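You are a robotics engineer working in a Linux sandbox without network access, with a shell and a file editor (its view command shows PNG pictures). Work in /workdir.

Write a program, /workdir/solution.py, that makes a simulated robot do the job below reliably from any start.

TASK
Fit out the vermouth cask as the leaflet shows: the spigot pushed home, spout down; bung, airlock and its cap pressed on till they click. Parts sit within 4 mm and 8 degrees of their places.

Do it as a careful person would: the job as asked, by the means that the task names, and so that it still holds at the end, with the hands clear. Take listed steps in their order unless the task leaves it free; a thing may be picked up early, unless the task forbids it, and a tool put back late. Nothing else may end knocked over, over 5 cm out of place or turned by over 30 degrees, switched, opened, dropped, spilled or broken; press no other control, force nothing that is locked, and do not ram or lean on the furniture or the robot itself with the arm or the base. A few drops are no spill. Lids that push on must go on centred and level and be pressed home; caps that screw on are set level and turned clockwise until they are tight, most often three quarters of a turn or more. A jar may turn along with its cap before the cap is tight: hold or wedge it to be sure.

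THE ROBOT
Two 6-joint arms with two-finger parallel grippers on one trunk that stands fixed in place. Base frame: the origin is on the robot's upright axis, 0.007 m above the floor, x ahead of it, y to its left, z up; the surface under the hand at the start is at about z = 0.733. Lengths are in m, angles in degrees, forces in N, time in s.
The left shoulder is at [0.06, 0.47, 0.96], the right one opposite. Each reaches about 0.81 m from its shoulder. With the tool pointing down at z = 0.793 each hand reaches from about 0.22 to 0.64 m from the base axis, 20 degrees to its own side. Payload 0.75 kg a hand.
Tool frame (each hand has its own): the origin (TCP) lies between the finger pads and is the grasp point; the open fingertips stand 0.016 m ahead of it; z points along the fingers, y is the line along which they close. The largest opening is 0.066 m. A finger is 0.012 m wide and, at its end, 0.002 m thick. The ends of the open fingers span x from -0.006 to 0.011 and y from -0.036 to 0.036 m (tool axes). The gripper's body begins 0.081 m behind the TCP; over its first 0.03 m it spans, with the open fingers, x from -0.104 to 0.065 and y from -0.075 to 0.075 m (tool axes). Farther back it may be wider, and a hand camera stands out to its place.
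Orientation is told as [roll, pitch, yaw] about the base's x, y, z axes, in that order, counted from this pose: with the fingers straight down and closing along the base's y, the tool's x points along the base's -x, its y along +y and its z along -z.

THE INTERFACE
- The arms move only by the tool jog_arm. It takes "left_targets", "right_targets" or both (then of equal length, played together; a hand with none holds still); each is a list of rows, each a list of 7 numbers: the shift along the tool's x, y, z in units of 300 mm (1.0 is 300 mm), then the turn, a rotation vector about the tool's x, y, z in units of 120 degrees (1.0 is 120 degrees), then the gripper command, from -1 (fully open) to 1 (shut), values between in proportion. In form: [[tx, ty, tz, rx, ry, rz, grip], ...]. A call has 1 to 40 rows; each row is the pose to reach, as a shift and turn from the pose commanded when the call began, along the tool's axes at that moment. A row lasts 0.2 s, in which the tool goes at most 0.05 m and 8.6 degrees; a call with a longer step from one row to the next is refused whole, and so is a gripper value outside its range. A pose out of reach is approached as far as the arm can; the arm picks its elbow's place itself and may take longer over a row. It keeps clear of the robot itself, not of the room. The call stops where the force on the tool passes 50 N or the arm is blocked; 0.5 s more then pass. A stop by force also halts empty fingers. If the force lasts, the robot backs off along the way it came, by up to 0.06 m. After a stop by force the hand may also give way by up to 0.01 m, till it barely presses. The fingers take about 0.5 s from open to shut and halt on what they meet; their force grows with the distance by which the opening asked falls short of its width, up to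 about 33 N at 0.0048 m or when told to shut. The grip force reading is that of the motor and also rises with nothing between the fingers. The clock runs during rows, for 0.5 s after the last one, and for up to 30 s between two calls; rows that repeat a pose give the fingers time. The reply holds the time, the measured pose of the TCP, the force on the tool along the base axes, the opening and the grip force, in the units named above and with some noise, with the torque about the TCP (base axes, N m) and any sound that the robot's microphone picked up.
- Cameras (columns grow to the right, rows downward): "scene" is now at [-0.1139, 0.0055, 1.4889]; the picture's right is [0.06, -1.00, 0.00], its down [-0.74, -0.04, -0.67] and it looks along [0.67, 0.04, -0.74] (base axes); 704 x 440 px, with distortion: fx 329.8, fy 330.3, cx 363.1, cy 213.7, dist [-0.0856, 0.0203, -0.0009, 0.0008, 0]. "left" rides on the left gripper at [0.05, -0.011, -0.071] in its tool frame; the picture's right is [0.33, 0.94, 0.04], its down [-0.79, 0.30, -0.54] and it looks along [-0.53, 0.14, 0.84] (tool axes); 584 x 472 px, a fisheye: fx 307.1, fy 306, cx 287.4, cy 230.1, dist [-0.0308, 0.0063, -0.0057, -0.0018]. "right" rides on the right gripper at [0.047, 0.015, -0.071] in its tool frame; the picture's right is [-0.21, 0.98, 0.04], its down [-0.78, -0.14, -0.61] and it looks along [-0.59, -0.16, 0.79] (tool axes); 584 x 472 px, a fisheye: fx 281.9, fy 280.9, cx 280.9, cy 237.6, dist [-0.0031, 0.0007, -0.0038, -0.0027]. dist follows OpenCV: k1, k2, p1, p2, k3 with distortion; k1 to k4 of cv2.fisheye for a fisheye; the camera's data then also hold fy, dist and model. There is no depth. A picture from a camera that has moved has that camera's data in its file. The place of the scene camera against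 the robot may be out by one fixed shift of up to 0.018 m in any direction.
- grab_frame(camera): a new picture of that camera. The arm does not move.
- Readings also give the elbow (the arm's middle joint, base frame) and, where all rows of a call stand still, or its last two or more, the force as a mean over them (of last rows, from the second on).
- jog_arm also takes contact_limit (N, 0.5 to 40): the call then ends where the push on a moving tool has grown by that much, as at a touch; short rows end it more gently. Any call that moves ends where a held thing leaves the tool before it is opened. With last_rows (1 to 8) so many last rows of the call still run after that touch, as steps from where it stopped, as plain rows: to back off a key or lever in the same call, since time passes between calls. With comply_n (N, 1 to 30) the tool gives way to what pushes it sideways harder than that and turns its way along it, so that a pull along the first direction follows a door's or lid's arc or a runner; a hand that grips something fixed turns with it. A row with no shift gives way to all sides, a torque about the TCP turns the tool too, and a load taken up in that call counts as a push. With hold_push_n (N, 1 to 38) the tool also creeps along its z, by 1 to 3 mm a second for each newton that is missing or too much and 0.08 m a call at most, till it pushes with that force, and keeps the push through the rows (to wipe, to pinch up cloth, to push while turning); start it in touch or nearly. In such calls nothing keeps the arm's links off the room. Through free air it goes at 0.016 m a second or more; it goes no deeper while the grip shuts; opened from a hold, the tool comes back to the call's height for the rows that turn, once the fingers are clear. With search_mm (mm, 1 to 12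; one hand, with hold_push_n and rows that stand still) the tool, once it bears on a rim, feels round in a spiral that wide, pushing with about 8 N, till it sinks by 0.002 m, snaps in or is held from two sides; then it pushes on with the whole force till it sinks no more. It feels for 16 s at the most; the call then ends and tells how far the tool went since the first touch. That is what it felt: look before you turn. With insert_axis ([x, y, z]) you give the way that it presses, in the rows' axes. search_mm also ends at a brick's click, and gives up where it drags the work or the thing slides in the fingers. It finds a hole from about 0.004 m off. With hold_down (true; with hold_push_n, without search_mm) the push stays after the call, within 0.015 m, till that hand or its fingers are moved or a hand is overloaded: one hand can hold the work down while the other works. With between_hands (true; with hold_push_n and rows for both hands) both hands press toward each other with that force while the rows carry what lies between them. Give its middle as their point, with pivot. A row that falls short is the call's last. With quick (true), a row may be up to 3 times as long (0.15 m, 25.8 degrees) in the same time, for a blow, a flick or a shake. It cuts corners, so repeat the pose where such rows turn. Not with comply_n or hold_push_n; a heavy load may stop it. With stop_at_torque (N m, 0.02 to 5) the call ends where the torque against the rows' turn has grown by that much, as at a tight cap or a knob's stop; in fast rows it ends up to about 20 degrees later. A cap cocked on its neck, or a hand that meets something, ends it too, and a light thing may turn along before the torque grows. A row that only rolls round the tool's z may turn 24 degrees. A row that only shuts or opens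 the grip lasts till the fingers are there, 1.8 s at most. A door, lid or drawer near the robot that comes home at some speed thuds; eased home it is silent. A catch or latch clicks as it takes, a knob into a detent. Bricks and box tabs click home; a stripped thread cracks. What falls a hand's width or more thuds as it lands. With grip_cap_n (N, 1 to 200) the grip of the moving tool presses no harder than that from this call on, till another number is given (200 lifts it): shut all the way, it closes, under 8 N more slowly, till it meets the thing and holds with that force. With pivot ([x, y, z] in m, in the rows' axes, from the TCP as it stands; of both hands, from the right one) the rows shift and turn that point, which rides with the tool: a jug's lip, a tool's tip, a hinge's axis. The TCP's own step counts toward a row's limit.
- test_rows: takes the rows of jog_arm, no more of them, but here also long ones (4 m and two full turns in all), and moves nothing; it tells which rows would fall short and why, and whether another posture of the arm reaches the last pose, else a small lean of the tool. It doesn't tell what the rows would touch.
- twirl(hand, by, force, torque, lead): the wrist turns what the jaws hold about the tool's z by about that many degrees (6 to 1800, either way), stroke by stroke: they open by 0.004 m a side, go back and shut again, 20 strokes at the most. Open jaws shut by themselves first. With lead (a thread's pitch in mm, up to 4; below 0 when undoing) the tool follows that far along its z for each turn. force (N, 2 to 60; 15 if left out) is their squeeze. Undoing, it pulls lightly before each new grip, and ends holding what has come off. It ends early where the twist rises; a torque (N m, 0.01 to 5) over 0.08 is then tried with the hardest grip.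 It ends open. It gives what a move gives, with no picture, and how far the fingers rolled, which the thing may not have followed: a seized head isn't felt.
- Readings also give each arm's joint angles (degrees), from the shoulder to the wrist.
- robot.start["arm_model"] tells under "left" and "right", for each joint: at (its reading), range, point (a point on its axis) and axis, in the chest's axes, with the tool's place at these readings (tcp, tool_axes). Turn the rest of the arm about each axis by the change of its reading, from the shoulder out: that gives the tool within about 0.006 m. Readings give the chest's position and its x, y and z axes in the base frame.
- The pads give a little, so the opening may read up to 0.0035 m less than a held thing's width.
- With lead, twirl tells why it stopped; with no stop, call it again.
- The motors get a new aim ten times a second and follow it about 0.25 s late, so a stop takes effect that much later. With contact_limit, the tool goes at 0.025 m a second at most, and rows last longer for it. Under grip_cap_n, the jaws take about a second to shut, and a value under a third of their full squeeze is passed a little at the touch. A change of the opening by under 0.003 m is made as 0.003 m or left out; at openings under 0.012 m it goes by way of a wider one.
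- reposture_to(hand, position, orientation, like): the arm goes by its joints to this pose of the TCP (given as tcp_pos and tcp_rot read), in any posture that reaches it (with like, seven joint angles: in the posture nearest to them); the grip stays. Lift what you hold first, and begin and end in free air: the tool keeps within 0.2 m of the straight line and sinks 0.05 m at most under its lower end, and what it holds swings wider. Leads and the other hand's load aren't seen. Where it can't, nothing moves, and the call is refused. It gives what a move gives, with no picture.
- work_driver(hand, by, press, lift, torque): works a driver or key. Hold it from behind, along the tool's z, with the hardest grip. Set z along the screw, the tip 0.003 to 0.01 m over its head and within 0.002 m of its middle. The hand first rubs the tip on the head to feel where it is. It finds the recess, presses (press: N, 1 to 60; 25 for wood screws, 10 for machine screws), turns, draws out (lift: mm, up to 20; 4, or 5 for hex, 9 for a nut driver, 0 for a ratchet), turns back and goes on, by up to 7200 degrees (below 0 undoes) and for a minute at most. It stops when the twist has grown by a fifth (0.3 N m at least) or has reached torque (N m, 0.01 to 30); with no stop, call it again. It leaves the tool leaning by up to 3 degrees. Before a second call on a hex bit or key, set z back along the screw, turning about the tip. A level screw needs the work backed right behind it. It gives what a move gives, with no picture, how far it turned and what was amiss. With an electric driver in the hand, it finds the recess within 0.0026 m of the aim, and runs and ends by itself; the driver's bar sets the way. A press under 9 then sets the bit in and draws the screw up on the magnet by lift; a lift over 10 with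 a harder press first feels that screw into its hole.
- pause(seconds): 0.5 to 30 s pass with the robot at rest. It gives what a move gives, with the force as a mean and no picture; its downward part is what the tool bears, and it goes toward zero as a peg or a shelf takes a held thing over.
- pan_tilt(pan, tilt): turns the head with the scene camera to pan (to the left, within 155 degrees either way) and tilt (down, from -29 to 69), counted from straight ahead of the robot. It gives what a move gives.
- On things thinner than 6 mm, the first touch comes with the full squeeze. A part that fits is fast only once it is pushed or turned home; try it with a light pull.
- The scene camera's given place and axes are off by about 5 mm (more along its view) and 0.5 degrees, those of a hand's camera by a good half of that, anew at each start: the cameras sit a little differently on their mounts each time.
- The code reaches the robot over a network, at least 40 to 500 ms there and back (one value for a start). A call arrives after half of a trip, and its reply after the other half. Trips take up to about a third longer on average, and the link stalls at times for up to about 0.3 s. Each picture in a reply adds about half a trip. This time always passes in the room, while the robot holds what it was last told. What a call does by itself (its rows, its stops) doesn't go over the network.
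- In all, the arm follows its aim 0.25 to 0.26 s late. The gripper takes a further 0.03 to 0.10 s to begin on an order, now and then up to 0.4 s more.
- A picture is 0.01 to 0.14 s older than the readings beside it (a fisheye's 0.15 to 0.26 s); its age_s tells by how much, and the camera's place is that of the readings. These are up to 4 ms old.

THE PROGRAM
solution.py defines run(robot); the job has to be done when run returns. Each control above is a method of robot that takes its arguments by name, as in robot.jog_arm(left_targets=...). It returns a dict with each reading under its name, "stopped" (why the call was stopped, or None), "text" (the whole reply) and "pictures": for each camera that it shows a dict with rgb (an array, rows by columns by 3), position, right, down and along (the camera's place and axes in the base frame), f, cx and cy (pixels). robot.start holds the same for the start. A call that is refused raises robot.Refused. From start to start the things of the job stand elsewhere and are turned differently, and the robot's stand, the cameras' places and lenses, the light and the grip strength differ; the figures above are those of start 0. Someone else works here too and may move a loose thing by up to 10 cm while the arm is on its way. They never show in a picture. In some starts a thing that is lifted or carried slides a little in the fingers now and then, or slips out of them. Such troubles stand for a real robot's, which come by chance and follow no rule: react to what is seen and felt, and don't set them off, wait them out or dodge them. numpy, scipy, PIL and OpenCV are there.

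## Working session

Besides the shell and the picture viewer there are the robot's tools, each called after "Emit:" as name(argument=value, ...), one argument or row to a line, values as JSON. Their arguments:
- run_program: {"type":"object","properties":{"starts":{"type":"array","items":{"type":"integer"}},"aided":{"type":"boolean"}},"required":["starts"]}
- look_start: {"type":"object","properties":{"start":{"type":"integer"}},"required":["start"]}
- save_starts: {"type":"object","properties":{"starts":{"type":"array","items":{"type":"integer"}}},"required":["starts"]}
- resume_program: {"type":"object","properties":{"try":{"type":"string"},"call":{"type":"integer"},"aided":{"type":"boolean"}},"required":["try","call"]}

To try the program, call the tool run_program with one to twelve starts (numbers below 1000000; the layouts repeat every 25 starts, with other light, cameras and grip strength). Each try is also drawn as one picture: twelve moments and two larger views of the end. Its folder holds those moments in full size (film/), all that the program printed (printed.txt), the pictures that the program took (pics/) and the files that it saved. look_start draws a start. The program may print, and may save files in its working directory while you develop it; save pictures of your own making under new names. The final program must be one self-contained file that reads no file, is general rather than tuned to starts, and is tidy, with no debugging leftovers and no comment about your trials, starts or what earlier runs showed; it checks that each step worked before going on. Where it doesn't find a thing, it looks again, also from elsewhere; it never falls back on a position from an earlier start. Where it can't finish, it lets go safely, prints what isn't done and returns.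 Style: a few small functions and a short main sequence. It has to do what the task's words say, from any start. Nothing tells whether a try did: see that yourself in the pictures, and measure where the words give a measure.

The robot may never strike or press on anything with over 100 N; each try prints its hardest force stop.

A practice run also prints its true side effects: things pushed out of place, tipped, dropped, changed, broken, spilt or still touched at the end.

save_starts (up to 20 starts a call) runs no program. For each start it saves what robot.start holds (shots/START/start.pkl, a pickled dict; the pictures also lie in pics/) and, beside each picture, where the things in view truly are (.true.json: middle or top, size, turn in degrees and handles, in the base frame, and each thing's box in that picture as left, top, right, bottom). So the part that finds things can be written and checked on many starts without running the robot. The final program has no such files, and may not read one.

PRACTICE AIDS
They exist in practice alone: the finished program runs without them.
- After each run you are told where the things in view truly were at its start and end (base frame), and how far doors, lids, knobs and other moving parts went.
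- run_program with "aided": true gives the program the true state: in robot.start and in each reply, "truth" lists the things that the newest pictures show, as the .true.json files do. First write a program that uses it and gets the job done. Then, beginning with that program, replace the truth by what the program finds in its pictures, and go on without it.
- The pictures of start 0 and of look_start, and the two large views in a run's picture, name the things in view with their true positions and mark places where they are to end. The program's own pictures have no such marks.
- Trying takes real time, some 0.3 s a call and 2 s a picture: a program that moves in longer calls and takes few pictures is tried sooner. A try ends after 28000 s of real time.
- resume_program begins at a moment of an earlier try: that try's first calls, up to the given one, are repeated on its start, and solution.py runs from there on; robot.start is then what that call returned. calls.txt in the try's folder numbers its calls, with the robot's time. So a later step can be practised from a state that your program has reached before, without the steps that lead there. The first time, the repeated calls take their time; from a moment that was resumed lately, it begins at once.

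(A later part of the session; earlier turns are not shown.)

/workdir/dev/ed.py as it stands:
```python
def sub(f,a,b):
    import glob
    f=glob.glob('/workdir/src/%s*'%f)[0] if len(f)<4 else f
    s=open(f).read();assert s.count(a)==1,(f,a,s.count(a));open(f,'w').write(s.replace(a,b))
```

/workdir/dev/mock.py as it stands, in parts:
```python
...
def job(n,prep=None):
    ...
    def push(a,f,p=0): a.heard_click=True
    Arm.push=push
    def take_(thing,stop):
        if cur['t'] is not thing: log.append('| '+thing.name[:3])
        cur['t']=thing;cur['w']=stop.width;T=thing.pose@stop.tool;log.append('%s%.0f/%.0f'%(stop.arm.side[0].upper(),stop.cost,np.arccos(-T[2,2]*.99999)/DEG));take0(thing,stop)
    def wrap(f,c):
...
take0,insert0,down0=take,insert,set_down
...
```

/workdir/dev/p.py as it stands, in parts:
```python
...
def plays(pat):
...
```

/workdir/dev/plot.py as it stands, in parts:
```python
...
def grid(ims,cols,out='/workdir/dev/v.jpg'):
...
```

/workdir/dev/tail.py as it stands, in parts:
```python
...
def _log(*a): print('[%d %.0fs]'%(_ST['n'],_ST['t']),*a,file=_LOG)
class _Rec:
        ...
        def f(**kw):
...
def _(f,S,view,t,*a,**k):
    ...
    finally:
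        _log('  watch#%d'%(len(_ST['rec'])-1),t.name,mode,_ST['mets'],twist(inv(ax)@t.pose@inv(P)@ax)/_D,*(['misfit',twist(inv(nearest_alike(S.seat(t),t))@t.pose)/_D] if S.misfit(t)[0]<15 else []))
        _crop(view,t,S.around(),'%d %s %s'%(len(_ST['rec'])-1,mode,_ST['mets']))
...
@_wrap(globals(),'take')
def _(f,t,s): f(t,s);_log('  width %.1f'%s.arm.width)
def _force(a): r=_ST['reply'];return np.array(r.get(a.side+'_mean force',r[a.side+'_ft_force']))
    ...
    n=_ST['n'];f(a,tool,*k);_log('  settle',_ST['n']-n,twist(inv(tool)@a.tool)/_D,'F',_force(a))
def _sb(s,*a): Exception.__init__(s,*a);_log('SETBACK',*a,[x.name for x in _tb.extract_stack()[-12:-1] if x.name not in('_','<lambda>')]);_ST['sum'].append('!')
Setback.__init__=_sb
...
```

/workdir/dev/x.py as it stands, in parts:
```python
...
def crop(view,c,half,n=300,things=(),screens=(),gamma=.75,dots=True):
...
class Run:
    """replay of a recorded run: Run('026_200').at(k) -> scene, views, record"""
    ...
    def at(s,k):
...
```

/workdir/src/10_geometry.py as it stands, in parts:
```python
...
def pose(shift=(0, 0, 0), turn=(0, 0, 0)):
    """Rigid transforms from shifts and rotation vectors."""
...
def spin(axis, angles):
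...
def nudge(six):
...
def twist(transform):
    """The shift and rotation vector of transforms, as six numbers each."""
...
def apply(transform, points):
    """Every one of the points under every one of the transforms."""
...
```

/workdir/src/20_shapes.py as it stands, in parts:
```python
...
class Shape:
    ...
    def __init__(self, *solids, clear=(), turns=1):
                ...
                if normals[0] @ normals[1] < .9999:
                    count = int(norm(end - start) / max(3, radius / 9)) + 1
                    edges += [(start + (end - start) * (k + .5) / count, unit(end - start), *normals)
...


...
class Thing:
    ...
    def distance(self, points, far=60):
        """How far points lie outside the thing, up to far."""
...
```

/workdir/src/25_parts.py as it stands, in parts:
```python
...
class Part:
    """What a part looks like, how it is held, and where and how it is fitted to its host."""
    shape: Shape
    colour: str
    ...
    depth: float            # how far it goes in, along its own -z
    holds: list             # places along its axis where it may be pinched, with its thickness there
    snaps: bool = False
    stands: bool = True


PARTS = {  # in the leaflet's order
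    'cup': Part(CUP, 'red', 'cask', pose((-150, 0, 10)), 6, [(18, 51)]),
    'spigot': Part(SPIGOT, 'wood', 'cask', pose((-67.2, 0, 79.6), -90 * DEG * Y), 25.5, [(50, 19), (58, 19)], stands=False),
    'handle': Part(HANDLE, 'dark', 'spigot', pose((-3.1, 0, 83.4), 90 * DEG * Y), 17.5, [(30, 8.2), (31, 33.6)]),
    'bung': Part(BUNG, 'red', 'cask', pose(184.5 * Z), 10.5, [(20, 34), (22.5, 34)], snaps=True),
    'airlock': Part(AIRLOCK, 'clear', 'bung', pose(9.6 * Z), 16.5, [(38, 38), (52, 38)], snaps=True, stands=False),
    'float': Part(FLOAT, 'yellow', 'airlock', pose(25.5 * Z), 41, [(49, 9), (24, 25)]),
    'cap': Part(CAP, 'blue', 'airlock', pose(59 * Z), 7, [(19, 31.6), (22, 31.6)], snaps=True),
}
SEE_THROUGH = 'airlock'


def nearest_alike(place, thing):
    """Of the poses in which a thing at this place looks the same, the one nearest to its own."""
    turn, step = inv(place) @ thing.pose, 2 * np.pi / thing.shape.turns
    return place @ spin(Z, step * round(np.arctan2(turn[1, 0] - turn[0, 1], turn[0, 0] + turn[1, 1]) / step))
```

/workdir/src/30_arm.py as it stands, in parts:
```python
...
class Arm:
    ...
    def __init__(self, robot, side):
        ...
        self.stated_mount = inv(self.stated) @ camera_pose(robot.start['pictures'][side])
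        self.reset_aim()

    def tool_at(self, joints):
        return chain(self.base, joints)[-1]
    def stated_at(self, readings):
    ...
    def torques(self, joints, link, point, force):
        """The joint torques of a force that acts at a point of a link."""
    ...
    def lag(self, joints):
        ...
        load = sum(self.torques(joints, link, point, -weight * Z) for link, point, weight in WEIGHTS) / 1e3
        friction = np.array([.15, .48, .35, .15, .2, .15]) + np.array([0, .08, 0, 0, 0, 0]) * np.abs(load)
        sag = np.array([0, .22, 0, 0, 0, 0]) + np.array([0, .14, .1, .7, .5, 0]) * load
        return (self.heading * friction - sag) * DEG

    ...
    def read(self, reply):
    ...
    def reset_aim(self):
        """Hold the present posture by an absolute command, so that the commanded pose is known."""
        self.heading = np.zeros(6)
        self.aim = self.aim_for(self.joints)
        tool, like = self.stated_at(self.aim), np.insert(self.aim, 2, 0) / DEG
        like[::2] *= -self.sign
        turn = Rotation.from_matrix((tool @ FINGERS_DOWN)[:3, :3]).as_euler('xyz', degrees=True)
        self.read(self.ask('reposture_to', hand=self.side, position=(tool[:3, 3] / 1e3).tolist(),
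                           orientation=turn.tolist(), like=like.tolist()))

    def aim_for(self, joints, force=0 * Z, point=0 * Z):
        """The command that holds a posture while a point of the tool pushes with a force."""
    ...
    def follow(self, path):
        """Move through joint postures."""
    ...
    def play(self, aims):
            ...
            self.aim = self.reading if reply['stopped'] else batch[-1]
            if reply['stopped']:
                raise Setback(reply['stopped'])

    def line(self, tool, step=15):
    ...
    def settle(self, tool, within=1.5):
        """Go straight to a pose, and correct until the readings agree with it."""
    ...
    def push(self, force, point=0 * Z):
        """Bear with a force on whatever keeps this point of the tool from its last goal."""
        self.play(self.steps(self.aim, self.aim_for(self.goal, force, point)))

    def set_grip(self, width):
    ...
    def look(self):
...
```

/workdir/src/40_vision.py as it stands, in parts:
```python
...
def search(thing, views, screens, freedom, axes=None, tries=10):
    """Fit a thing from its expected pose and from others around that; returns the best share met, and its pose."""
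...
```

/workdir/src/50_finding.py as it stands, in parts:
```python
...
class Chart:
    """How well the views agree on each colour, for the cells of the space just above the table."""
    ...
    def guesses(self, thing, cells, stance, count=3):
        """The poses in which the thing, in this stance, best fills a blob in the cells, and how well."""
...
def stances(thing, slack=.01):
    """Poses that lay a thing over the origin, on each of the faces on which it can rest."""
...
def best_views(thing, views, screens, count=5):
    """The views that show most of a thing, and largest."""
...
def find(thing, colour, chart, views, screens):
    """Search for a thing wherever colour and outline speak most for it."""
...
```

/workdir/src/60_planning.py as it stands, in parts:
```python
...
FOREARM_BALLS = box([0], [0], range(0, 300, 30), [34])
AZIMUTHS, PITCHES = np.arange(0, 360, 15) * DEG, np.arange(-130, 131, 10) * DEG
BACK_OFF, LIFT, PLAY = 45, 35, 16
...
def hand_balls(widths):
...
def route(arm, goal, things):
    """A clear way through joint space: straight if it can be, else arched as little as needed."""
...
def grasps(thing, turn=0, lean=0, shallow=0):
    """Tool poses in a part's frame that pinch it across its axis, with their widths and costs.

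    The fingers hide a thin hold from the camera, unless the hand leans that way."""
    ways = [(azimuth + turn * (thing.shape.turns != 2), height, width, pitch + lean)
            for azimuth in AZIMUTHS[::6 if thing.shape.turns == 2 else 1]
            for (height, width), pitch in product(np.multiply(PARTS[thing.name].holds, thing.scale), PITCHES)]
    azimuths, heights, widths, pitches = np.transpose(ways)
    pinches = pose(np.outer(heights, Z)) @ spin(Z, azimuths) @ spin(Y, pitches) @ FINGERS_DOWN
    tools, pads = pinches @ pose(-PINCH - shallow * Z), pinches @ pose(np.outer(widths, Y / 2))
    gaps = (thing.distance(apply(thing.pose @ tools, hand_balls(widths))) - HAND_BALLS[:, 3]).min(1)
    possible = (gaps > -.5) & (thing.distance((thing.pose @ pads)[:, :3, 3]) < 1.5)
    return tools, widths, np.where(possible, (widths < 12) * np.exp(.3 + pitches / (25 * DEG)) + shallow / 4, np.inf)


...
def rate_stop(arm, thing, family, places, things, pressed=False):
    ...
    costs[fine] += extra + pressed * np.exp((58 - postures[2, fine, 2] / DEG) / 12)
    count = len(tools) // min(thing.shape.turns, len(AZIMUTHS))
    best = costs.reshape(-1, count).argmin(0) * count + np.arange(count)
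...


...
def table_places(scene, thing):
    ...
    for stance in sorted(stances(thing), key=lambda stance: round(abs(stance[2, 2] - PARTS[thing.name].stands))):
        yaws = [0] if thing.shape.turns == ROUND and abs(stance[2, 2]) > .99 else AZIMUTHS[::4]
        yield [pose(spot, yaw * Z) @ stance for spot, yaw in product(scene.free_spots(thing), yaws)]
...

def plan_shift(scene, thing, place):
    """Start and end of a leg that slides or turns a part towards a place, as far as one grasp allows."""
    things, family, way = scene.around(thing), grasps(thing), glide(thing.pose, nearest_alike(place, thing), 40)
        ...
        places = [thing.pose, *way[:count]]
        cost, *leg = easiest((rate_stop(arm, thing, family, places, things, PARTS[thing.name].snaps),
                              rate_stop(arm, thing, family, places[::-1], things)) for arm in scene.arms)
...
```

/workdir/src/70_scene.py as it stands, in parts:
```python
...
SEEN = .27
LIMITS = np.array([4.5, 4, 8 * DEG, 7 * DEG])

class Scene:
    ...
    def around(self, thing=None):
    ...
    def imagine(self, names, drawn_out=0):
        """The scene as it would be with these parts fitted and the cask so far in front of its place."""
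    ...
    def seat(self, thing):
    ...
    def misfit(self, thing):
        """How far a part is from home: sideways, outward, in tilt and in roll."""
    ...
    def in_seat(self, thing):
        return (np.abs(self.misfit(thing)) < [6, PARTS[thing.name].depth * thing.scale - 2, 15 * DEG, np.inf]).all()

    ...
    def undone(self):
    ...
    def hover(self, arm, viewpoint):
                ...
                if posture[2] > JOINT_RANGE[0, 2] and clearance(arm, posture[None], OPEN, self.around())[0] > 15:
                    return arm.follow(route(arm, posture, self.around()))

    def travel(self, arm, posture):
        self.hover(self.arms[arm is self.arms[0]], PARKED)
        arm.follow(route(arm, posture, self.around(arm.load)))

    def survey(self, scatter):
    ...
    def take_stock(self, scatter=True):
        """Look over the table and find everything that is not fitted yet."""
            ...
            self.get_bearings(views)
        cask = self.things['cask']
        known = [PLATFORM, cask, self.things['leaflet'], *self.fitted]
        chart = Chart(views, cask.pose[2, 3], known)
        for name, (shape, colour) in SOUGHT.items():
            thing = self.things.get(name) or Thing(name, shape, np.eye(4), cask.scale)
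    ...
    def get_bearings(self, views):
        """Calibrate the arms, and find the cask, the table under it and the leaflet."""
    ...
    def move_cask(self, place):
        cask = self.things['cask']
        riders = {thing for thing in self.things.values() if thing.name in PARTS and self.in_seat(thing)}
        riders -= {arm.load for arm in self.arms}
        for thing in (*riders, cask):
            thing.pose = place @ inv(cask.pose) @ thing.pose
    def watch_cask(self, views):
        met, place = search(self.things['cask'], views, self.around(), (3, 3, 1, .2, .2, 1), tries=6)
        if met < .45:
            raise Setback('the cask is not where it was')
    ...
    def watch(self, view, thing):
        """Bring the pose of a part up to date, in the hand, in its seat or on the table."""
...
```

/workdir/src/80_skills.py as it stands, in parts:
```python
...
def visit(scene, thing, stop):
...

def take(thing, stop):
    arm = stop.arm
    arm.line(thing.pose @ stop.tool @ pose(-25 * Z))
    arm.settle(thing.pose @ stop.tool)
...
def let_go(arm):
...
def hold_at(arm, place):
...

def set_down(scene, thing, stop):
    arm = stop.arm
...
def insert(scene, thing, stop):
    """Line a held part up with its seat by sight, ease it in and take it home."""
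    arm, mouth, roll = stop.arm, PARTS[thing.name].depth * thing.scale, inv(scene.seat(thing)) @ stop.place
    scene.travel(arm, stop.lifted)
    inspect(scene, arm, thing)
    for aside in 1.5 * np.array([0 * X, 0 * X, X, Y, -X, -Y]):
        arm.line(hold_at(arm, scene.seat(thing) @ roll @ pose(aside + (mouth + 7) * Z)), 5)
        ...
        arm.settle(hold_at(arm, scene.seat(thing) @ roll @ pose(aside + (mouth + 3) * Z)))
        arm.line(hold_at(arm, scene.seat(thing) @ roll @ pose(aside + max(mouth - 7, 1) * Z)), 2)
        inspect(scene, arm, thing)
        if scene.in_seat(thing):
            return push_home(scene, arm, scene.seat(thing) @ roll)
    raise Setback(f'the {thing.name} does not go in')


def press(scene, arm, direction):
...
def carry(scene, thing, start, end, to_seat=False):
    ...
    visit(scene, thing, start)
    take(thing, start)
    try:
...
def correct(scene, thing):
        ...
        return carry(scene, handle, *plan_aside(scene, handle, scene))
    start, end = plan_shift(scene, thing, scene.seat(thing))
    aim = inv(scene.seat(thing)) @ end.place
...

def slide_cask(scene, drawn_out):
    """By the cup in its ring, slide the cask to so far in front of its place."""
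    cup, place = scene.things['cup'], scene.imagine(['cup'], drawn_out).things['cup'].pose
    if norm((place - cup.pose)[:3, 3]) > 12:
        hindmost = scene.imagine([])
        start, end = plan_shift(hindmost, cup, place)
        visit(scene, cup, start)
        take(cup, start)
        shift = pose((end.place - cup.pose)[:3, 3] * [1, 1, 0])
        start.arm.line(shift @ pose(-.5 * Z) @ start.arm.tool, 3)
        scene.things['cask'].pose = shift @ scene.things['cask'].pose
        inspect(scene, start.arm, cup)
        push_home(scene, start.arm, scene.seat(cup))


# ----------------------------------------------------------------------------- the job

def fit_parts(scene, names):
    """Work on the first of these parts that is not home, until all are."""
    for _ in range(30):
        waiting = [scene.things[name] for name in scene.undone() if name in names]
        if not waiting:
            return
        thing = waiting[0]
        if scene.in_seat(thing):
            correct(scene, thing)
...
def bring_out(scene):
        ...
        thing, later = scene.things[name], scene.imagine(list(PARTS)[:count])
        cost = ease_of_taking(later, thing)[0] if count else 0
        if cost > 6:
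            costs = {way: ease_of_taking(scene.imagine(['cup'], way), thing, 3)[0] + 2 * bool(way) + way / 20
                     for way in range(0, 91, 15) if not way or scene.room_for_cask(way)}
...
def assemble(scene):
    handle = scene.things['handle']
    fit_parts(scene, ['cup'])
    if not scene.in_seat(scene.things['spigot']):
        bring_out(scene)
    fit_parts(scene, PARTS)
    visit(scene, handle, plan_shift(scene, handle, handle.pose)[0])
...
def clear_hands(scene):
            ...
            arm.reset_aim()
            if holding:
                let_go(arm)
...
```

```bash
cd /workdir/dev && cp -r ../src /tmp/src_029 && python3 - <<'E'
from ed import sub
# holds with azimuths
sub('25',"""    holds: list             # places along its axis where it may be pinched, with its thickness there
""","")
sub('25','What a part looks like, how it is held, and where','What a part looks like, and where')
s=open('../src/25_parts.py').read();a=s.index('PARTS = {');b=s.index("SEE_THROUGH")
s=s[:a]+'''PARTS = {  # in the leaflet's order
    'cup': Part(CUP, 'red', 'cask', pose((-150, 0, 12)), 6),
    'spigot': Part(SPIGOT, 'wood', 'cask', pose((-67.2, 0, 79.6), -90 * DEG * Y), 25.5, stands=False),
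    'handle': Part(HANDLE, 'dark', 'spigot', pose((-3.1, 0, 83.4), 90 * DEG * Y), 17.5),
    'bung': Part(BUNG, 'red', 'cask', pose(184.5 * Z), 10.5, snaps=True),
    'airlock': Part(AIRLOCK, 'clear', 'bung', pose(9.6 * Z), 16.5, snaps=True, stands=False),
    'float': Part(FLOAT, 'yellow', 'airlock', pose(25.5 * Z), 41),
    'cap': Part(CAP, 'blue', 'airlock', pose(59 * Z), 7, snaps=True),
}
AROUND = np.arange(0, 360, 15) * DEG
ALONG_X, ALONG_Y = AROUND[6::12], AROUND[::12]
HOLDS = {  # heights at which a thing may be pinched, with its thickness there and the ways the jaws may close
    'cask': [(191.5, 38.2, ALONG_X)],
    'cup': [(18, 51, AROUND)],
    'spigot': [(50, 19, AROUND), (58, 19, AROUND)],
    'handle': [(33, 8.2, ALONG_Y), (31, 33.6, ALONG_X)],
    'bung': [(20, 34, AROUND), (22.5, 34, AROUND)],
    'airlock': [(38, 38, AROUND), (52, 38, AROUND)],
    'float': [(49, 9, AROUND), (24, 25, AROUND)],
    'cap': [(19, 31.6, AROUND), (22, 31.6, AROUND)],
}
'''+s[b:];open('../src/25_parts.py','w').write(s)
sub('60',"AZIMUTHS, PITCHES = np.arange(0, 360, 15) * DEG, np.arange(-130, 131, 10) * DEG","PITCHES = np.arange(-130, 131, 10) * DEG")
sub('60','''    ways = [(azimuth + turn * (thing.shape.turns != 2), height, width, pitch + lean)
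            for azimuth in AZIMUTHS[::6 if thing.shape.turns == 2 else 1]
            for (height, width), pitch in product(np.multiply(PARTS[thing.name].holds, thing.scale), PITCHES)]
''','''    ways = [(azimuth + turn * (sides is AROUND), height * thing.scale, width * thing.scale, pitch + lean)
            for azimuth, (height, width, sides), pitch in product(AROUND, HOLDS[thing.name], PITCHES) if azimuth in sides]
''')
sub('60','''    pinches = pose(np.outer(heights, Z)) @ spin(Z, azimuths) @ spin(Y, pitches) @ FINGERS_DOWN
    tools, pads = pinches @ pose(-PINCH - shallow * Z), pinches @ pose(np.outer(widths, Y / 2))
    gaps = (thing.distance(apply(thing.pose @ tools, hand_balls(widths))) - HAND_BALLS[:, 3]).min(1)
    possible = (gaps > -.5) & (thing.distance((thing.pose @ pads)[:, :3, 3]) < 1.5)
    return tools, widths, np.where(possible,''','''    tools = pose(np.outer(heights, Z)) @ spin(Z, azimuths) @ spin(Y, pitches) @ FINGERS_DOWN @ pose(-PINCH - shallow * Z)
    gaps = (thing.distance(apply(thing.pose @ tools, hand_balls(widths + 5))) - HAND_BALLS[:, 3]).min(1)
    return tools, widths, np.where(gaps > 2,''')
sub('60',"len(AZIMUTHS))","len(AROUND))");sub('60',"AZIMUTHS[::4]","AROUND[::4]")
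sub('60',"Tool poses in a part's frame","Tool poses in a thing's frame")
sub('60','''def plan_shift(scene, thing, place):
    """Start and end of a leg that slides or turns a part towards''','''def plan_shift(scene, thing, place, pressed=False):
    """Start and end of a leg that slides or turns a thing towards''')
sub('60',"places, things, PARTS[thing.name].snaps),","places, things, pressed),")
# arm
sub('30','''        self.aim = self.aim_for(self.joints)
        tool, like = self.stated_at(self.aim), np.insert(self.aim, 2, 0) / DEG
''','''        aim = self.aim_for(self.joints)
        tool, like = self.stated_at(aim), np.insert(aim, 2, 0) / DEG
''')
sub('30','''like=like.tolist()))
''','''like=like.tolist()))
        self.aim = aim
''')
sub('30','''            if reply['stopped']:
                raise''','''            if reply['stopped']:
                self.reset_aim()
                raise''')
sub('30','''> 25:
            raise''','''> 25:
            self.reset_aim()
            raise''')
sub('30','''from its last goal."""
''','''from its last goal."""
        self.heading = np.zeros(6)
''')
# scene
sub('70',"LIMITS = np.array([4.5,","LIMITS = np.array([9,")
sub('70','''                    return arm.follow(route(arm, posture, self.around()))

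    def travel(self, arm, posture):
        self.hover(self.arms[arm is self.arms[0]], PARKED)
        arm.follow(route(arm, posture, self.around(arm.load)))
''','''                    return self.move(arm, posture)

    def move(self, arm, posture):
        arm.reset_aim()
        arm.follow(route(arm, posture, self.around(arm.load)))

    def travel(self, arm, posture):
        self.hover(self.arms[arm is self.arms[0]], PARKED)
        self.move(arm, posture)
''')
sub('70','''        met, place = search(self.things['cask'], views, self.around(), (3, 3, 1, .2, .2, 1), tries=6)
''','''        cask = self.things['cask']
        level = self.cask_place @ nudge(twist(inv(self.cask_place) @ cask.pose) * [1, 1, 0, 0, 0, 1])
        met, place = search(replace(cask, pose=level), views, self.around(), (3, 3, .4, .2, .2, 1), tries=6)
''')
sub('20',"max(3, radius / 9)","np.clip(radius / 9, 3, 8)")
E
cat > lagfit.py <<'E'
from p import *
a=Run('029_221').at(1)[0].arms[0];a.errors*=0
P=[p for p in plays(sys.argv[1]) if p['by'][-1]=='follow' and not {'push_home','settle'}&set(p['by'][-4:]) and not(p['load'] and p['by'][-2]=='line' and p['by'][-3]!='carry')]
q=np.array([p['q']+p['off'] for p in P]);lag=np.array([p['aims'][-1]-p['q'] for p in P])/DEG;H=np.array([p['heading'] for p in P])
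L=np.array([sum(a.torques(j,link,point,-w*Z) for link,point,w in WEIGHTS)/1e3 for j in q]);M=[]
for p,j in zip(P,q): a.heading=p['heading'];M.append(a.lag(j)/DEG)
e=lag-np.array(M);line=np.array([p['by'][-2]=='line' for p in P]);np.set_printoptions(precision=2)
for j in(1,2,4):
  for h in(1,-1):
    for ln in(0,1):
        m=(H[:,j]*h>.95)&(line==ln);B=np.percentile(L[m,j],[0,25,50,75,92,100])
        print(j+1,h,'line' if ln else 'route',m.sum(),*['%.1f:%.2f'%(np.median(L[k,j]),np.median(e[k,j])) for k in [m&(L[:,j]>=lo)&(L[:,j]<=hi) for lo,hi in zip(B,B[1:])]])
E
python3 lagfit.py '02[6-9]'
```

```text
2 1 route 533 3.4:-0.04 6.4:-0.02 7.9:-0.11 8.7:-0.18 9.4:-0.01
2 1 line 89 5.4:0.04 6.7:-0.02 8.6:0.02 9.3:-0.01 10.1:-0.02
2 -1 route 416 2.1:0.08 2.6:-0.03 5.5:-0.03 6.2:-0.04 6.8:-0.10
2 -1 line 93 5.1:0.03 6.4:-0.08 8.4:-0.18 9.3:-0.25 10.3:-0.25
3 1 route 483 3.9:0.09 4.0:0.11 4.1:0.13 4.1:0.13 4.2:0.16
3 1 line 57 2.1:0.04 2.6:0.06 3.4:0.04 3.8:0.12 4.2:0.60
3 -1 route 465 3.7:-0.04 3.9:0.03 4.0:0.04 4.0:0.05 4.1:0.11
3 -1 line 107 2.4:0.02 3.0:0.07 3.5:-0.14 3.9:-0.00 4.1:-0.00
5 1 route 379 -0.1:0.00 -0.0:-0.01 0.1:-0.00 0.1:-0.03 0.1:-0.05
5 1 line 94 -0.2:-0.11 -0.0:-0.10 0.1:-0.11 0.2:-0.06 0.4:0.09
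5 -1 route 566 -0.0:0.01 0.0:-0.00 0.1:0.02 0.1:0.04 0.3:0.06
5 -1 line 86 -0.2:-0.03 -0.0:-0.07 0.1:0.01 0.2:-0.04 0.4:0.12
```

```bash
cd /workdir/dev && python3 - <<'E'
from ed import sub
sub('30',"np.array([.15, .48, .35, .15, .2, .15]) + np.array([0, .08,","np.array([.15, .4, .38, .15, .2, .15]) + np.array([0, .1,")
sub('30',"np.array([0, .22, 0, 0, 0, 0]) + np.array([0, .14, .1,","np.array([0, .14, 0, 0, 0, 0]) + np.array([0, .16, .085,")
sub('70',"return (np.abs(self.misfit(thing)) < [6, PARTS[thing.name].depth * thing.scale - 2, 15 * DEG, np.inf]).all()",
 "part = PARTS.get(thing.name)\n        return part and (np.abs(self.misfit(thing)) < [6, part.depth * thing.scale - 2, 15 * DEG, np.inf]).all()")
sub('70','''        riders = {thing for thing in self.things.values() if thing.name in PARTS and self.in_seat(thing)}
        riders -= {arm.load for arm in self.arms}
''','''        riders = set(filter(self.in_seat, self.things.values())) - {arm.load for arm in self.arms}
''')
sub('80','''def take(thing, stop):
    arm = stop.arm
''','''def take(scene, thing, stop):
    arm = stop.arm
    scene.fitted.discard(thing)
''')
s=open('../src/80_skills.py').read();s=s.replace('take(thing, start)','take(scene, thing, start)')
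a=s.index('def slide_cask');b=s.index('# -----',a)
s=s[:a]+'''def slide_cask(scene, drawn_out):
    """By its collar, slide the bare cask to so far in front of its place."""
    cask, place = scene.things['cask'], scene.imagine([], drawn_out).things['cask'].pose
    if norm((place - cask.pose)[:3, 3]) > 12:
        start, end = plan_shift(scene, cask, place)
        visit(scene, cask, start)
        take(scene, cask, start)
        end.arm.line(pose(2 * Z) @ end.arm.tool)
        end.arm.line(hold_at(end.arm, pose(2 * Z) @ end.place), 3)
        end.arm.settle(hold_at(end.arm, end.place))
        let_go(end.arm)
        scene.watch_cask([end.arm.look()])


'''+s[b:];open('../src/80_skills.py','w').write(s)
sub('80','''    arm, mouth, roll = stop.arm, PARTS[thing.name].depth * thing.scale, inv(scene.seat(thing)) @ stop.place
''','''    arm, part, roll = stop.arm, PARTS[thing.name], inv(scene.seat(thing)) @ stop.place
    mouth = part.depth * thing.scale
''')
sub('80',"in 1.5 * np.array([0 * X, 0 * X, X, Y, -X, -Y]):","in (0 * X, 0 * X, 0 * X, X, Y, -X, -Y):")
sub('80','''max(mouth - 7, 1) * Z)), 2)
''','''max(mouth - 8, 1) * Z)), 2)
        if part.snaps and not scene.in_seat(thing):
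            arm.push(-8 * Z, arm.grasp[:3, 3])
''')
sub('80','''            return push_home(scene, arm, scene.seat(thing) @ roll)
''','''            return push_home(scene, arm, scene.seat(thing) @ roll)
        if part.host in scene.undone():
            break
''')
sub('80','''            arm.reset_aim()
            set_down''','''            set_down''')
sub('80',"plan_shift(scene, thing, scene.seat(thing))","plan_shift(scene, thing, scene.seat(thing), PARTS[thing.name].snaps)")
sub('80',"[0] if count else 0","[0]");sub('80',"scene.imagine(['cup'], way)","scene.imagine([], way)")
sub('80','''    fit_parts(scene, ['cup'])
    if not scene.in_seat(scene.things['spigot']):
''','''    if not scene.fitted:
''')
s=open('../src/80_skills.py').read().replace("fit_parts(scene, PARTS)","fit_parts(scene)");open('../src/80_skills.py','w').write(s)
sub('80','''def fit_parts(scene, names):
    """Work on the first of these parts that is not home, until all are."""
    for _ in range(30):
        waiting = [scene.things[name] for name in scene.undone() if name in names]
        if not waiting:
            return
        thing = waiting[0]
''','''def fit_parts(scene):
    """Work on the first part that is not home, until all are."""
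    for _ in range(30):
        if not scene.undone():
            return
        thing = scene.things[scene.undone()[0]]
''')
sub('80','''            arm.reset_aim()
            if holding''','''            if holding''')
sub('tail.py',"def _(f,t,s): f(t,s);","def _(f,S,t,s): f(S,t,s);")
sub('tail.py',"if S.misfit(t)[0]<15","if t.name in PARTS and S.misfit(t)[0]<15")
sub('tail.py',"_log('SETBACK',*a,[x.name for x in _tb.extract_stack()[-12:-1] if x.name not in('_','<lambda>')])","_log('SETBACK',*a,[x.name for x in _tb.extract_stack()[:-1] if x.name not in('_','<lambda>')][-4:],[round(b.width,1) for b in _ST['S'].arms])")
sub('mock.py',"def take_(thing,stop):","def take_(S,thing,stop):");sub('mock.py',"take0(thing,stop)","take0(S,thing,stop)")
E
cat > q7.py <<'E'
# effect of screens on watch scores/errors
from x import *
import x,collections
from multiprocessing import Pool
def job(name):
    R=Run(name);out=[]
    for k,r in enumerate(R.rec):
        if r['kind']!='watch': continue
        S,V,_=R.at(k);v=V[0];t=S.things[r['name']];mode='hand' if t is v.arm.load else 'seat' if S.in_seat(t) else 'table'
        if t.name not in v.truth or 'cask' not in v.truth and mode!='table': continue
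        if mode=='table': opts=('airlock','table')
        elif t.name in('float','cap') or (t.name=='bung' and 0): opts=('airlock','table')
        else: continue
        row=[]
        for o in opts:
            S,V,_=R.at(k);t=S.things[r['name']];x.SEE_THROUGH=o;x.SEEN=0;M=[]
            def s(*a,**kw): m=search(*a,**kw);M.append(m[0]);return m
            x.search=s;S.watch(V[0],t);c=t.place(t.shape.corners);row.append([max(M),*((c.max(0)+c.min(0))/2-np.array(v.truth[t.name]['centre'])*1e3)])
        out.append((mode,t.name,name,k,np.array(row)))
    m=np.median([o[4][0] for o in out],0)*[0,1,1,1]
    return [(*o[:4],o[4]-m) for o in out]
if __name__=='__main__':
    D=collections.defaultdict(list);np.set_printoptions(precision=2)
    for o in sum(Pool(2).map(job,['027_200','027_208','027_212','029_211','029_221','029_223']),[]): D[o[:2]].append(o[4])
    for k,v in sorted(D.items()):
        v=np.array(v);e=norm(v[...,1:],axis=2);ok=e.min(1)<15;v=v[ok];e=e[ok];print(k,len(v),'score med',np.median(v[...,0],0),'min',v[...,0].min(0),'err med',np.median(e,0),'max',e.max(0))
E
time python3 q7.py
```

```text
('hand', 'cap') 33 score med [0.72 0.72] min [0.52 0.49] err med [0.67 0.67] max [5.91 4.98]
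('hand', 'float') 26 score med [0.53 0.5 ] min [0.3  0.26] err med [1.54 1.84] max [10.59 10.7 ]
('seat', 'cap') 3 score med [0.7  0.71] min [0.67 0.69] err med [0.84 1.21] max [1.73 1.69]
('seat', 'float') 9 score med [0.53 0.53] min [0.29 0.28] err med [2.6  2.31] max [3.1  3.41]
('table', 'airlock') 11 score med [0.48 0.47] min [0.38 0.4 ] err med [6.95 6.66] max [9.34 9.2 ]
('table', 'bung') 7 score med [0.73 0.73] min [0.69 0.69] err med [1.29 1.3 ] max [2.24 2.25]
('table', 'cap') 10 score med [0.73 0.75] min [0.66 0.7 ] err med [1.22 1.22] max [2.43 2.43]
('table', 'cup') 12 score med [0.75 0.75] min [0.73 0.73] err med [3.46 3.42] max [4.75 4.75]
('table', 'float') 11 score med [0.58 0.6 ] min [0.54 0.57] err med [1.31 1.25] max [3.41 2.98]
('table', 'handle') 11 score med [0.7 0.7] min [0.67 0.69] err med [1.27 1.18] max [3.16 2.4 ]
('table', 'spigot') 6 score med [0.73 0.72] min [0.67 0.66] err med [8.14 8.14] max [11.2 11.2]
real	0m39.563s
user	1m5.238s
sys	0m1.131s
```

```bash
cd /workdir/dev && python3 - <<'E'
from ed import sub
sub('40',"not in (thing.name, SEE_THROUGH)]","not in (thing.name, 'table', SEE_THROUGH)]")
E
cat > q8.py <<'E'
from q7 import *
ims=[]
for o in sum(Pool(2).map(job,['027_208','027_212','029_211','029_221','029_223']),[]):
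    e=o[4][0]
    if o[1] in('float','cap') and o[0]!='table' and (e[0]<.45 or norm(e[1:])>3.5):
        print(*o[:4],o[4][:,0].round(2).tolist(),e[1:]);S,V,_=Run(o[2]).at(o[3]);t=S.things[o[1]]
        with suppress(Setback): S.watch(V[0],t)
        ims.append(crop(V[0],t.middle,38,260,[t],[]))
grid(ims,6)
E
python3 q8.py
```

```text
hand cap 027_208 70 [0.52, 0.49] [ 2.5 -1.8 -5. ]
hand float 027_212 52 [0.34, 0.35] [-0.1  3.   3.5]
hand float 027_212 54 [0.37, 0.2] [-3.3  2.5 -1.9]
hand float 027_212 61 [0.34, 0.4] [-1.5  1.6 -4.5]
hand float 027_212 62 [0.37, 0.28] [-1.4 -0.6  0.9]
hand float 027_212 64 [0.3, 0.36] [0.2 0.  1.7]
hand float 027_212 71 [0.38, 0.31] [2.8 3.1 0.2]
hand float 027_212 80 [0.31, 0.34] [-1.7 -0.9  0.2]
hand float 027_212 82 [0.32, 0.37] [ 0.7 -0.   2.7]
hand cap 029_221 12 [0.61, 0.62] [ 0.7 -3.2 -2.5]
seat float 029_221 92 [0.29, 0.42] [-0.2  0.2 -0.8]
seat float 029_223 59 [0.29, 0.4] [-1.3 -0.9 -2.6]
hand float 029_223 85 [0.43, 0.44] [-1.7  0.   0. ]
```

View /workdir/dev/v.jpg

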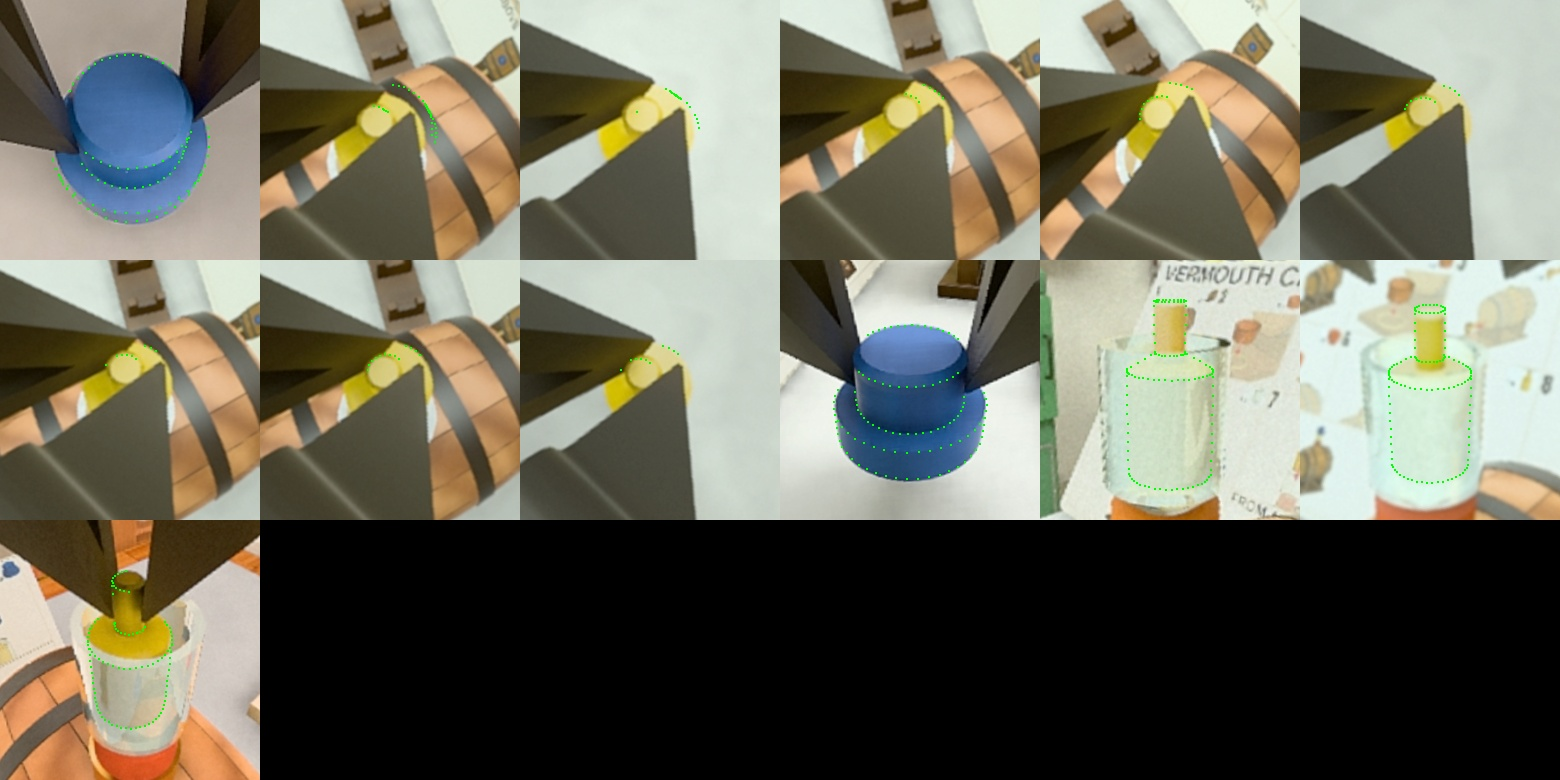

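```bash
cd /workdir/dev && python3 - <<'E'
from ed import sub
sub('40',"'table', SEE_THROUGH)]","'table')]")
sub('25',"SEE_THROUGH = 'airlock'\n","")
sub('70',"SEEN = .27","SEEN = .3");sub('70',"1.7 * SEEN","1.6 * SEEN")
E
grep "STOCK\|survey\|not found" ../runs/029_start211/log.txt | cut -c1-200 | head -8
cat > st.py <<'E'
# st.py run k seeds: replay of take_stock on survey record k
from x import *
import x
def stock(name,k,seed=0):
    S,V,r=Run(name).at(k);x.DICE=np.random.default_rng(seed);S.survey=lambda s:V;T={}
    for v in V:T.update(v.truth)
    log=[]
    def f(t,*a):
        m,p=find(t,*a);log.append('%s %.2f %.0f'%(t.name,m,norm(replace(t,pose=p).middle-np.array(T[t.name]['centre'])*1e3) if t.name in T else -1));return m,p
    x.find=f
    try:S.take_stock()
    except Setback as e: log.append(str(e))
    print(name,k,seed,'|'.join(log),flush=True);return S,V,T
if __name__=='__main__':
    for seed in range(int(sys.argv[3])): stock(sys.argv[1],int(sys.argv[2]),seed)
E
python3 st.py 029_211 0 2 & python3 st.py 029_211 1 4; wait
```

```text
[42 103s] survey#0
[42 103s] SETBACK the airlock was not found ['_run_module_as_main', '_run_code', '<module>', 'run', 'take_stock']
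[85 231s] survey#1
[85 231s] STOCK#2 cup [236. 406. 749.] z1.00; bung [ 605. -175.  750.] z1.00; airlock [615. 159. 756.] z0.00; float [360. -59. 762.] z1.00; cap [ 402. -215.  749.] z1.00; missing ['block']
[188 441s] survey#22
[188 441s] STOCK#23 block [582. -49. 748.] z1.00; missing []
[289 651s] survey#43
[289 651s] STOCK#44 cask [392. 127. 834.] z1.00; missing []
029_211 1 0 block 0.67 6|cup 0.79 3|spigot 0.44 4|bung 0.81 7|airlock 0.39 6|float 0.51 4|cap 0.77 6
029_211 0 0 block 0.18 362|rest 0.59 3|cup 0.34 685|spigot 0.44 4|handle 0.77 5|bung 0.31 689|airlock 0.14 753|the airlock was not found
029_211 1 1 block 0.18 362|cup 0.79 3|spigot 0.44 4|bung 0.81 7|airlock 0.39 6|float 0.51 4|cap 0.76 6
029_211 0 1 block 0.18 362|rest 0.59 3|cup 0.34 685|spigot 0.44 4|handle 0.77 5|bung 0.31 688|airlock 0.14 753|the airlock was not found
029_211 1 2 block 0.18 362|cup 0.80 3|spigot 0.44 4|bung 0.81 7|airlock 0.40 6|float 0.51 4|cap 0.76 6
029_211 1 3 block 0.18 362|cup 0.79 3|spigot 0.44 4|bung 0.81 7|airlock 0.40 5|float 0.51 4|cap 0.76 6
```

```bash
cd /workdir/dev && cat > q1.py <<'E'
from st import *
S,V,T=stock('029_211',0)
c=S.things['cask'];ch=Chart(V,c.pose[2,3],[PLATFORM,c,S.things['leaflet']])
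ims=[cv2.resize(v.picture['rgb'][...,::-1],(292,236)) for v in V]
for col,z in(('table',1),('wood',5),('red',4),('clear',6)):
    ims.append(cv2.resize(np.dstack([(ch.cells[col][::-1,::-1,z]*255).clip(0,255).astype(np.uint8)]*3),(292,236)))
grid(ims,5)
print({n:t['centre'] for n,t in T.items()});print(c.middle,S.things['leaflet'].middle,S.things['leaflet'].scale)
print([tuple(v.tool[:3,3].round().astype(int).tolist()) for v in V])
E
python3 q1.py
```

```text
029_211 0 0 block 0.18 362|rest 0.59 3|cup 0.34 685|spigot 0.44 4|handle 0.77 5|bung 0.31 689|airlock 0.14 753|the airlock was not found
{'cask': [0.394, 0.13, 0.833], 'spigot': [0.409, 0.274, 0.75], 'handle': [0.474, -0.044, 0.757], 'cup': [0.237, 0.408, 0.75], 'float': [0.363, -0.057, 0.762], 'bung': [0.61, -0.171, 0.75], 'cap': [0.406, -0.211, 0.75], 'rest': [0.311, 0.349, 0.757], 'leaflet': [0.524, 0.431, 0.873], 'airlock': [0.617, 0.165, 0.756], 'block': [0.586, -0.045, 0.748]}
[392.  126.7 833.4] [505.8 415.6 873.4] 1.0197177689223318
[(234, 294, 1063), (213, 61, 1032), (246, 117, 1059), (416, 118, 1084), (519, 258, 1081), (500, 417, 1075), (366, 497, 1086), (277, 493, 1063), (234, -305, 1062), (217, -69, 1030), (247, -126, 1052), (417, -128, 1080), (517, -267, 1077), (494, -426, 1077), (356, -501, 1080), (272, -502, 1070)]
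```

View /workdir/dev/v.jpg

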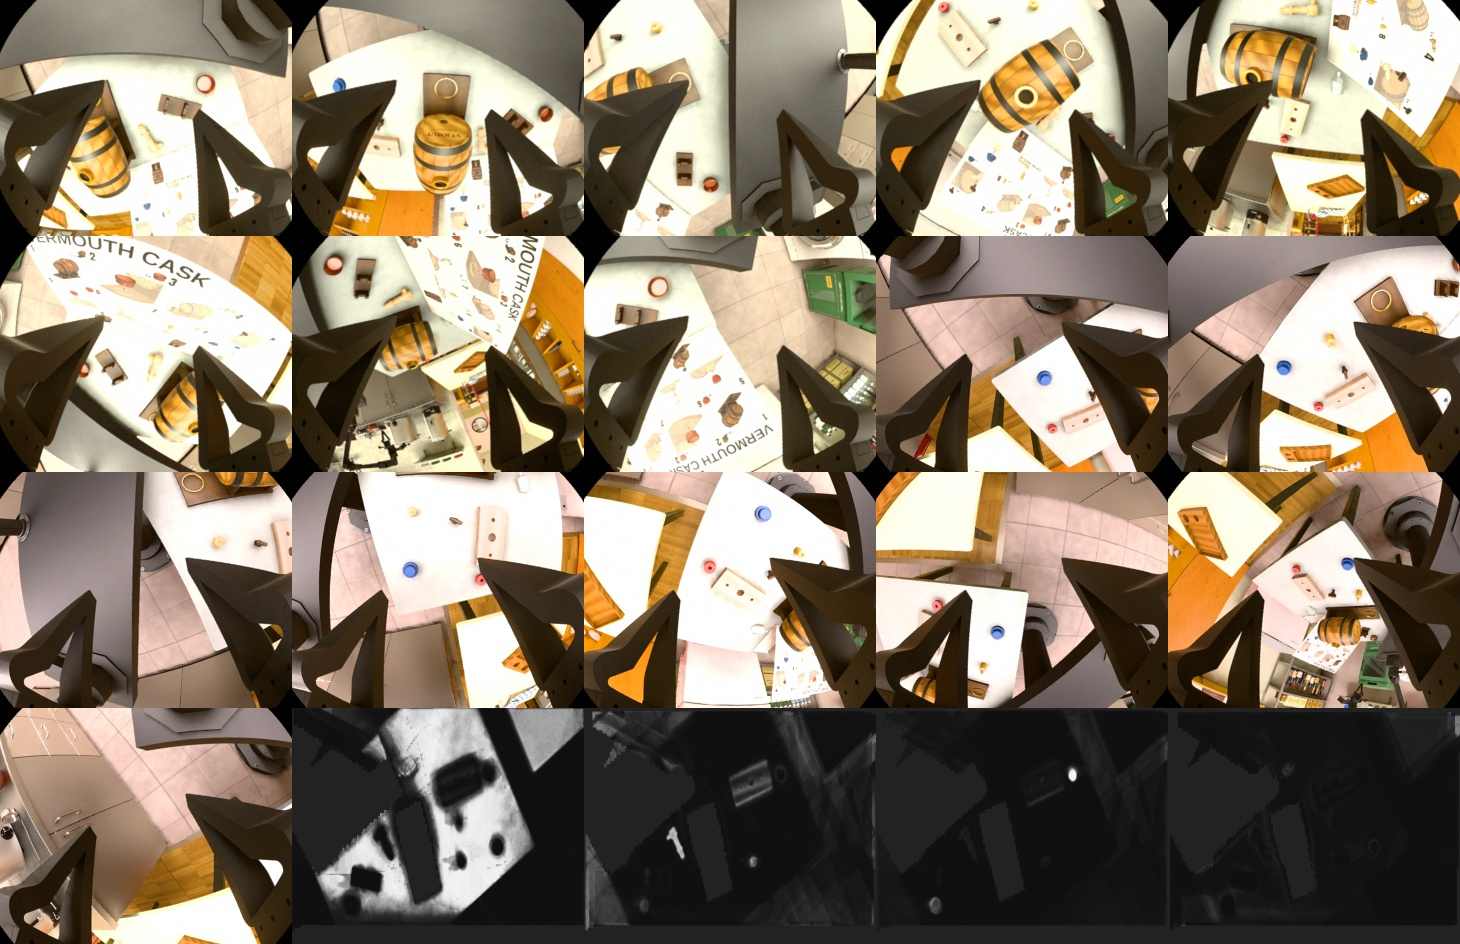

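```bash
cd /workdir/dev && cat > q1.py <<'E'
from st import *
S,V,r=Run('029_211').at(0);S.get_bearings(V);T={}
for v in V:T.update(v.truth)
c=S.things['cask'];K=[PLATFORM,c,S.things['leaflet']];ch=Chart(V,c.pose[2,3],K)
for n in('block','cup','airlock'):
    sh,col=SOUGHT[n];t=Thing(n,sh,np.eye(4),c.scale);tilt=6*(n in PARTS);t0=time.time()
    G=sorted([g for s in stances(t,1) for g in ch.guesses(t,ch.cells[col],s,6)],key=lambda g:-g[0]);out=[];t1=time.time()
    for f,g in G:
        o=replace(t,pose=g);d=o.middle-np.array(T[n]['centre'])*1e3
        met=fit(o,best_views(o,V,K),K,(5,5,2.5,tilt,tilt,15),pose(o.middle));out.append('%.2f d%.0f z%.0f m%.2f'%(f,norm(d),d[2],met) if norm(d)<40 else '(%.2f m%.2f)'%(f,met))
    print(n,len(G),'%.1fs %.1fs'%(t1-t0,time.time()-t1),' | '.join(out[:26:2]))
E
python3 q1.py
```

```text
block 48 1.4s 1.6s (0.30 m0.18) | (0.19 m0.16) | (0.13 m0.11) | (0.11 m0.13) | (0.11 m0.09) | (0.11 m0.13) | (0.10 m0.16) | 0.10 d29 z0 m0.33 | 0.09 d27 z0 m0.54 | (0.09 m0.14) | (0.09 m0.15) | (0.09 m0.25) | (0.09 m0.25)
cup 36 0.3s 1.3s (0.53 m0.25) | (0.51 m0.33) | (0.49 m0.35) | 0.21 d1 z0 m0.81 | 0.20 d1 z0 m0.52 | 0.17 d12 z10 m0.39 | (0.06 m0.10) | (0.06 m0.12) | (0.05 m0.16) | 0.05 d29 z0 m0.11 | 0.05 d24 z10 m0.20 | 0.04 d29 z0 m0.11 | (0.04 m0.21)
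airlock 36 0.4s 1.4s (0.19 m0.14) | (0.13 m0.15) | (0.12 m0.15) | (0.08 m0.10) | 0.06 d23 z-0 m0.21 | 0.05 d17 z14 m0.17 | (0.04 m0.10) | 0.04 d17 z14 m0.16 | (0.04 m0.04) | (0.04 m0.10) | (0.03 m0.07) | (0.03 m0.17) | (0.03 m0.10)
```

```bash
cd /workdir/dev && python3 - <<'E'
from ed import sub
sub('50',"stance, count=3):","stance, count):")
sub('50',"pose(-board.middle * X))","pose(-board.middle * X), 3)")
sub('50','''    guesses = [guess for stance in stances(thing, 1) for guess in chart.guesses(thing, chart.cells[colour], stance)]
    fullest, tilt = max(filled for filled, _ in guesses), 6 * (thing.name in PARTS)
''','''    tilt = 6 * (thing.name in PARTS)
    guesses = [guess for stance, hue in product(stances(thing, 1), (colour, 'any'))
               for guess in chart.guesses(thing, chart.cells[hue], stance, 5)]
''')
sub('50',"for filled, guess in guesses if filled >= fullest / 2)","for guess in guesses)")
sub('50',"for _, guess in guesses]","for guess in guesses]")
sub('50',"found.append((fills.max(), pose(place) @ turns[way] @ stance))","found.append(pose(place) @ turns[way] @ stance)")
sub('50',"fills a blob in the cells, and how well.","fills a blob in the cells.")
sub('50','''the likelihood of each colour."""''','''the likelihood of each colour, and of any but grey."""''')
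sub('50',"    return odds / odds.sum(-1, keepdims=True)","    return np.dstack([odds, odds[..., 2:].sum(-1)]) / odds.sum(-1, keepdims=True)")
sub('50',"len(COLOURS) + 1)","len(COLOURS) + 2)")
sub('50',"enumerate(COLOURS)}","enumerate([*COLOURS, 'any'])}")
sub('50',"- .6) /","- .8) /")
E
cat c7.py; python3 st.py 029_211 0 2 & python3 st.py 029_211 1 3; wait
```

```text
from x import *
from multiprocessing import Pool
def job(n):
    L=LAY[n];V=old_views(L['dir'],False)[:16];S=Scene.__new__(Scene);S.arms=[V[0].arm,V[8].arm];S.things={};S.fitted=[];S.table_top=None;S.survey=lambda s:V;t0=time.time();S.take_stock()
    off=S.things['cask'].pose[:3,3]-lay_cask(L['truth']['vermouth cask'],lay_k(n))[:3,3];tr={NAMES[k]:t for k,t in L['truth'].items()};msg='%2d'%n
    for m in SOUGHT:
        t=S.things.get(m)
        if not t: msg+=' MISSING '+m;continue
        e=norm(t.middle-off-np.array(tr[m]['centre'])*1e3);tilt=np.arccos(t.pose[2,0 if m=='spigot' else 2]*.9999)/DEG
        msg+=' %s %2.0f'%(m[:3],100*fit(t,best_views(t,V,S.around(t)),S.around(),[0]*6,passes=FINE[1:]))+(' !!%.0f'%e if e>9 else '')+(' t%.0f/%.0f'%(tilt,tr[m]['tilt']) if abs(tilt-tr[m]['tilt'])>3 and m!='block' else '')
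    print(msg,'%.0fs'%(time.time()-t0),flush=True);return n,([a.errors for a in S.arms],{t.name:(t.pose,t.scale) for t in S.things.values()},S.table_top)
R=dict(Pool(2).map(job,[int(a) for a in sys.argv[1:]] or sorted(LAY),1))
if len(R)>20: pickle.dump(R,open('stage3.pkl','wb'))
029_211 1 0 block 0.67 6|cup 0.79 3|spigot 0.44 4|bung 0.81 7|airlock 0.39 6|float 0.51 4|cap 0.77 6
029_211 0 0 block 0.65 6|rest 0.59 3|cup 0.77 4|spigot 0.44 4|handle 0.77 5|bung 0.76 6|airlock 0.39 5|float 0.57 4|cap 0.78 6
029_211 1 1 block 0.67 6|cup 0.79 3|spigot 0.44 4|bung 0.81 7|airlock 0.39 6|float 0.51 4|cap 0.76 6
029_211 0 1 block 0.65 6|rest 0.59 3|cup 0.78 4|spigot 0.44 4|handle 0.77 5|bung 0.75 7|airlock 0.39 5|float 0.57 4|cap 0.78 6
029_211 1 2 block 0.67 6|cup 0.80 3|spigot 0.44 4|bung 0.81 7|airlock 0.40 6|float 0.51 4|cap 0.76 6
```

```bash
cd /workdir/dev && cp stage3.pkl stage3_old.pkl && timeout 570 python3 c7.py | sort > /tmp/c7.txt; cat /tmp/c7.txt
```

```text
 0 blo 78 res 69 cup 80 spi 55 han 79 bun 79 air 38 flo 65 cap 75 92s
 1 blo 72 res 66 cup 79 spi 56 han 79 bun 83 air 45 flo 74 cap 74 94s
 2 blo 80 res 65 cup 76 spi 56 han 74 bun 79 air 37 flo 66 cap 78 94s
 3 blo 85 res 60 cup 73 spi 57 han 77 bun 83 air 40 flo 74 cap 74 96s
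 4 blo 79 res 60 cup 81 spi 48 han 70 bun 80 air 41 flo 70 cap 71 92s
 5 blo 75 res 64 cup 81 spi 48 han 72 bun 77 air 51 flo 67 cap 74 91s
 6 blo 83 res 70 cup 82 spi 57 han 78 bun 81 air 44 flo 76 cap 75 97s
 7 blo 82 res 66 cup 82 spi 60 han 78 bun 83 air 45 flo 79 cap 79 93s
 8 blo 84 res 67 cup 80 spi 63 han 77 bun 78 air 43 flo 76 cap 74 91s
 9 blo 82 res 65 cup 77 spi 65 han 76 bun 82 air 45 flo 71 cap 76 93s
10 blo 85 res 59 cup 78 spi 47 han 76 bun 84 air 40 flo 76 cap 82 90s
11 blo 70 res 62 cup 78 spi 52 han 78 bun 78 air 39 flo 57 cap 76 88s
```

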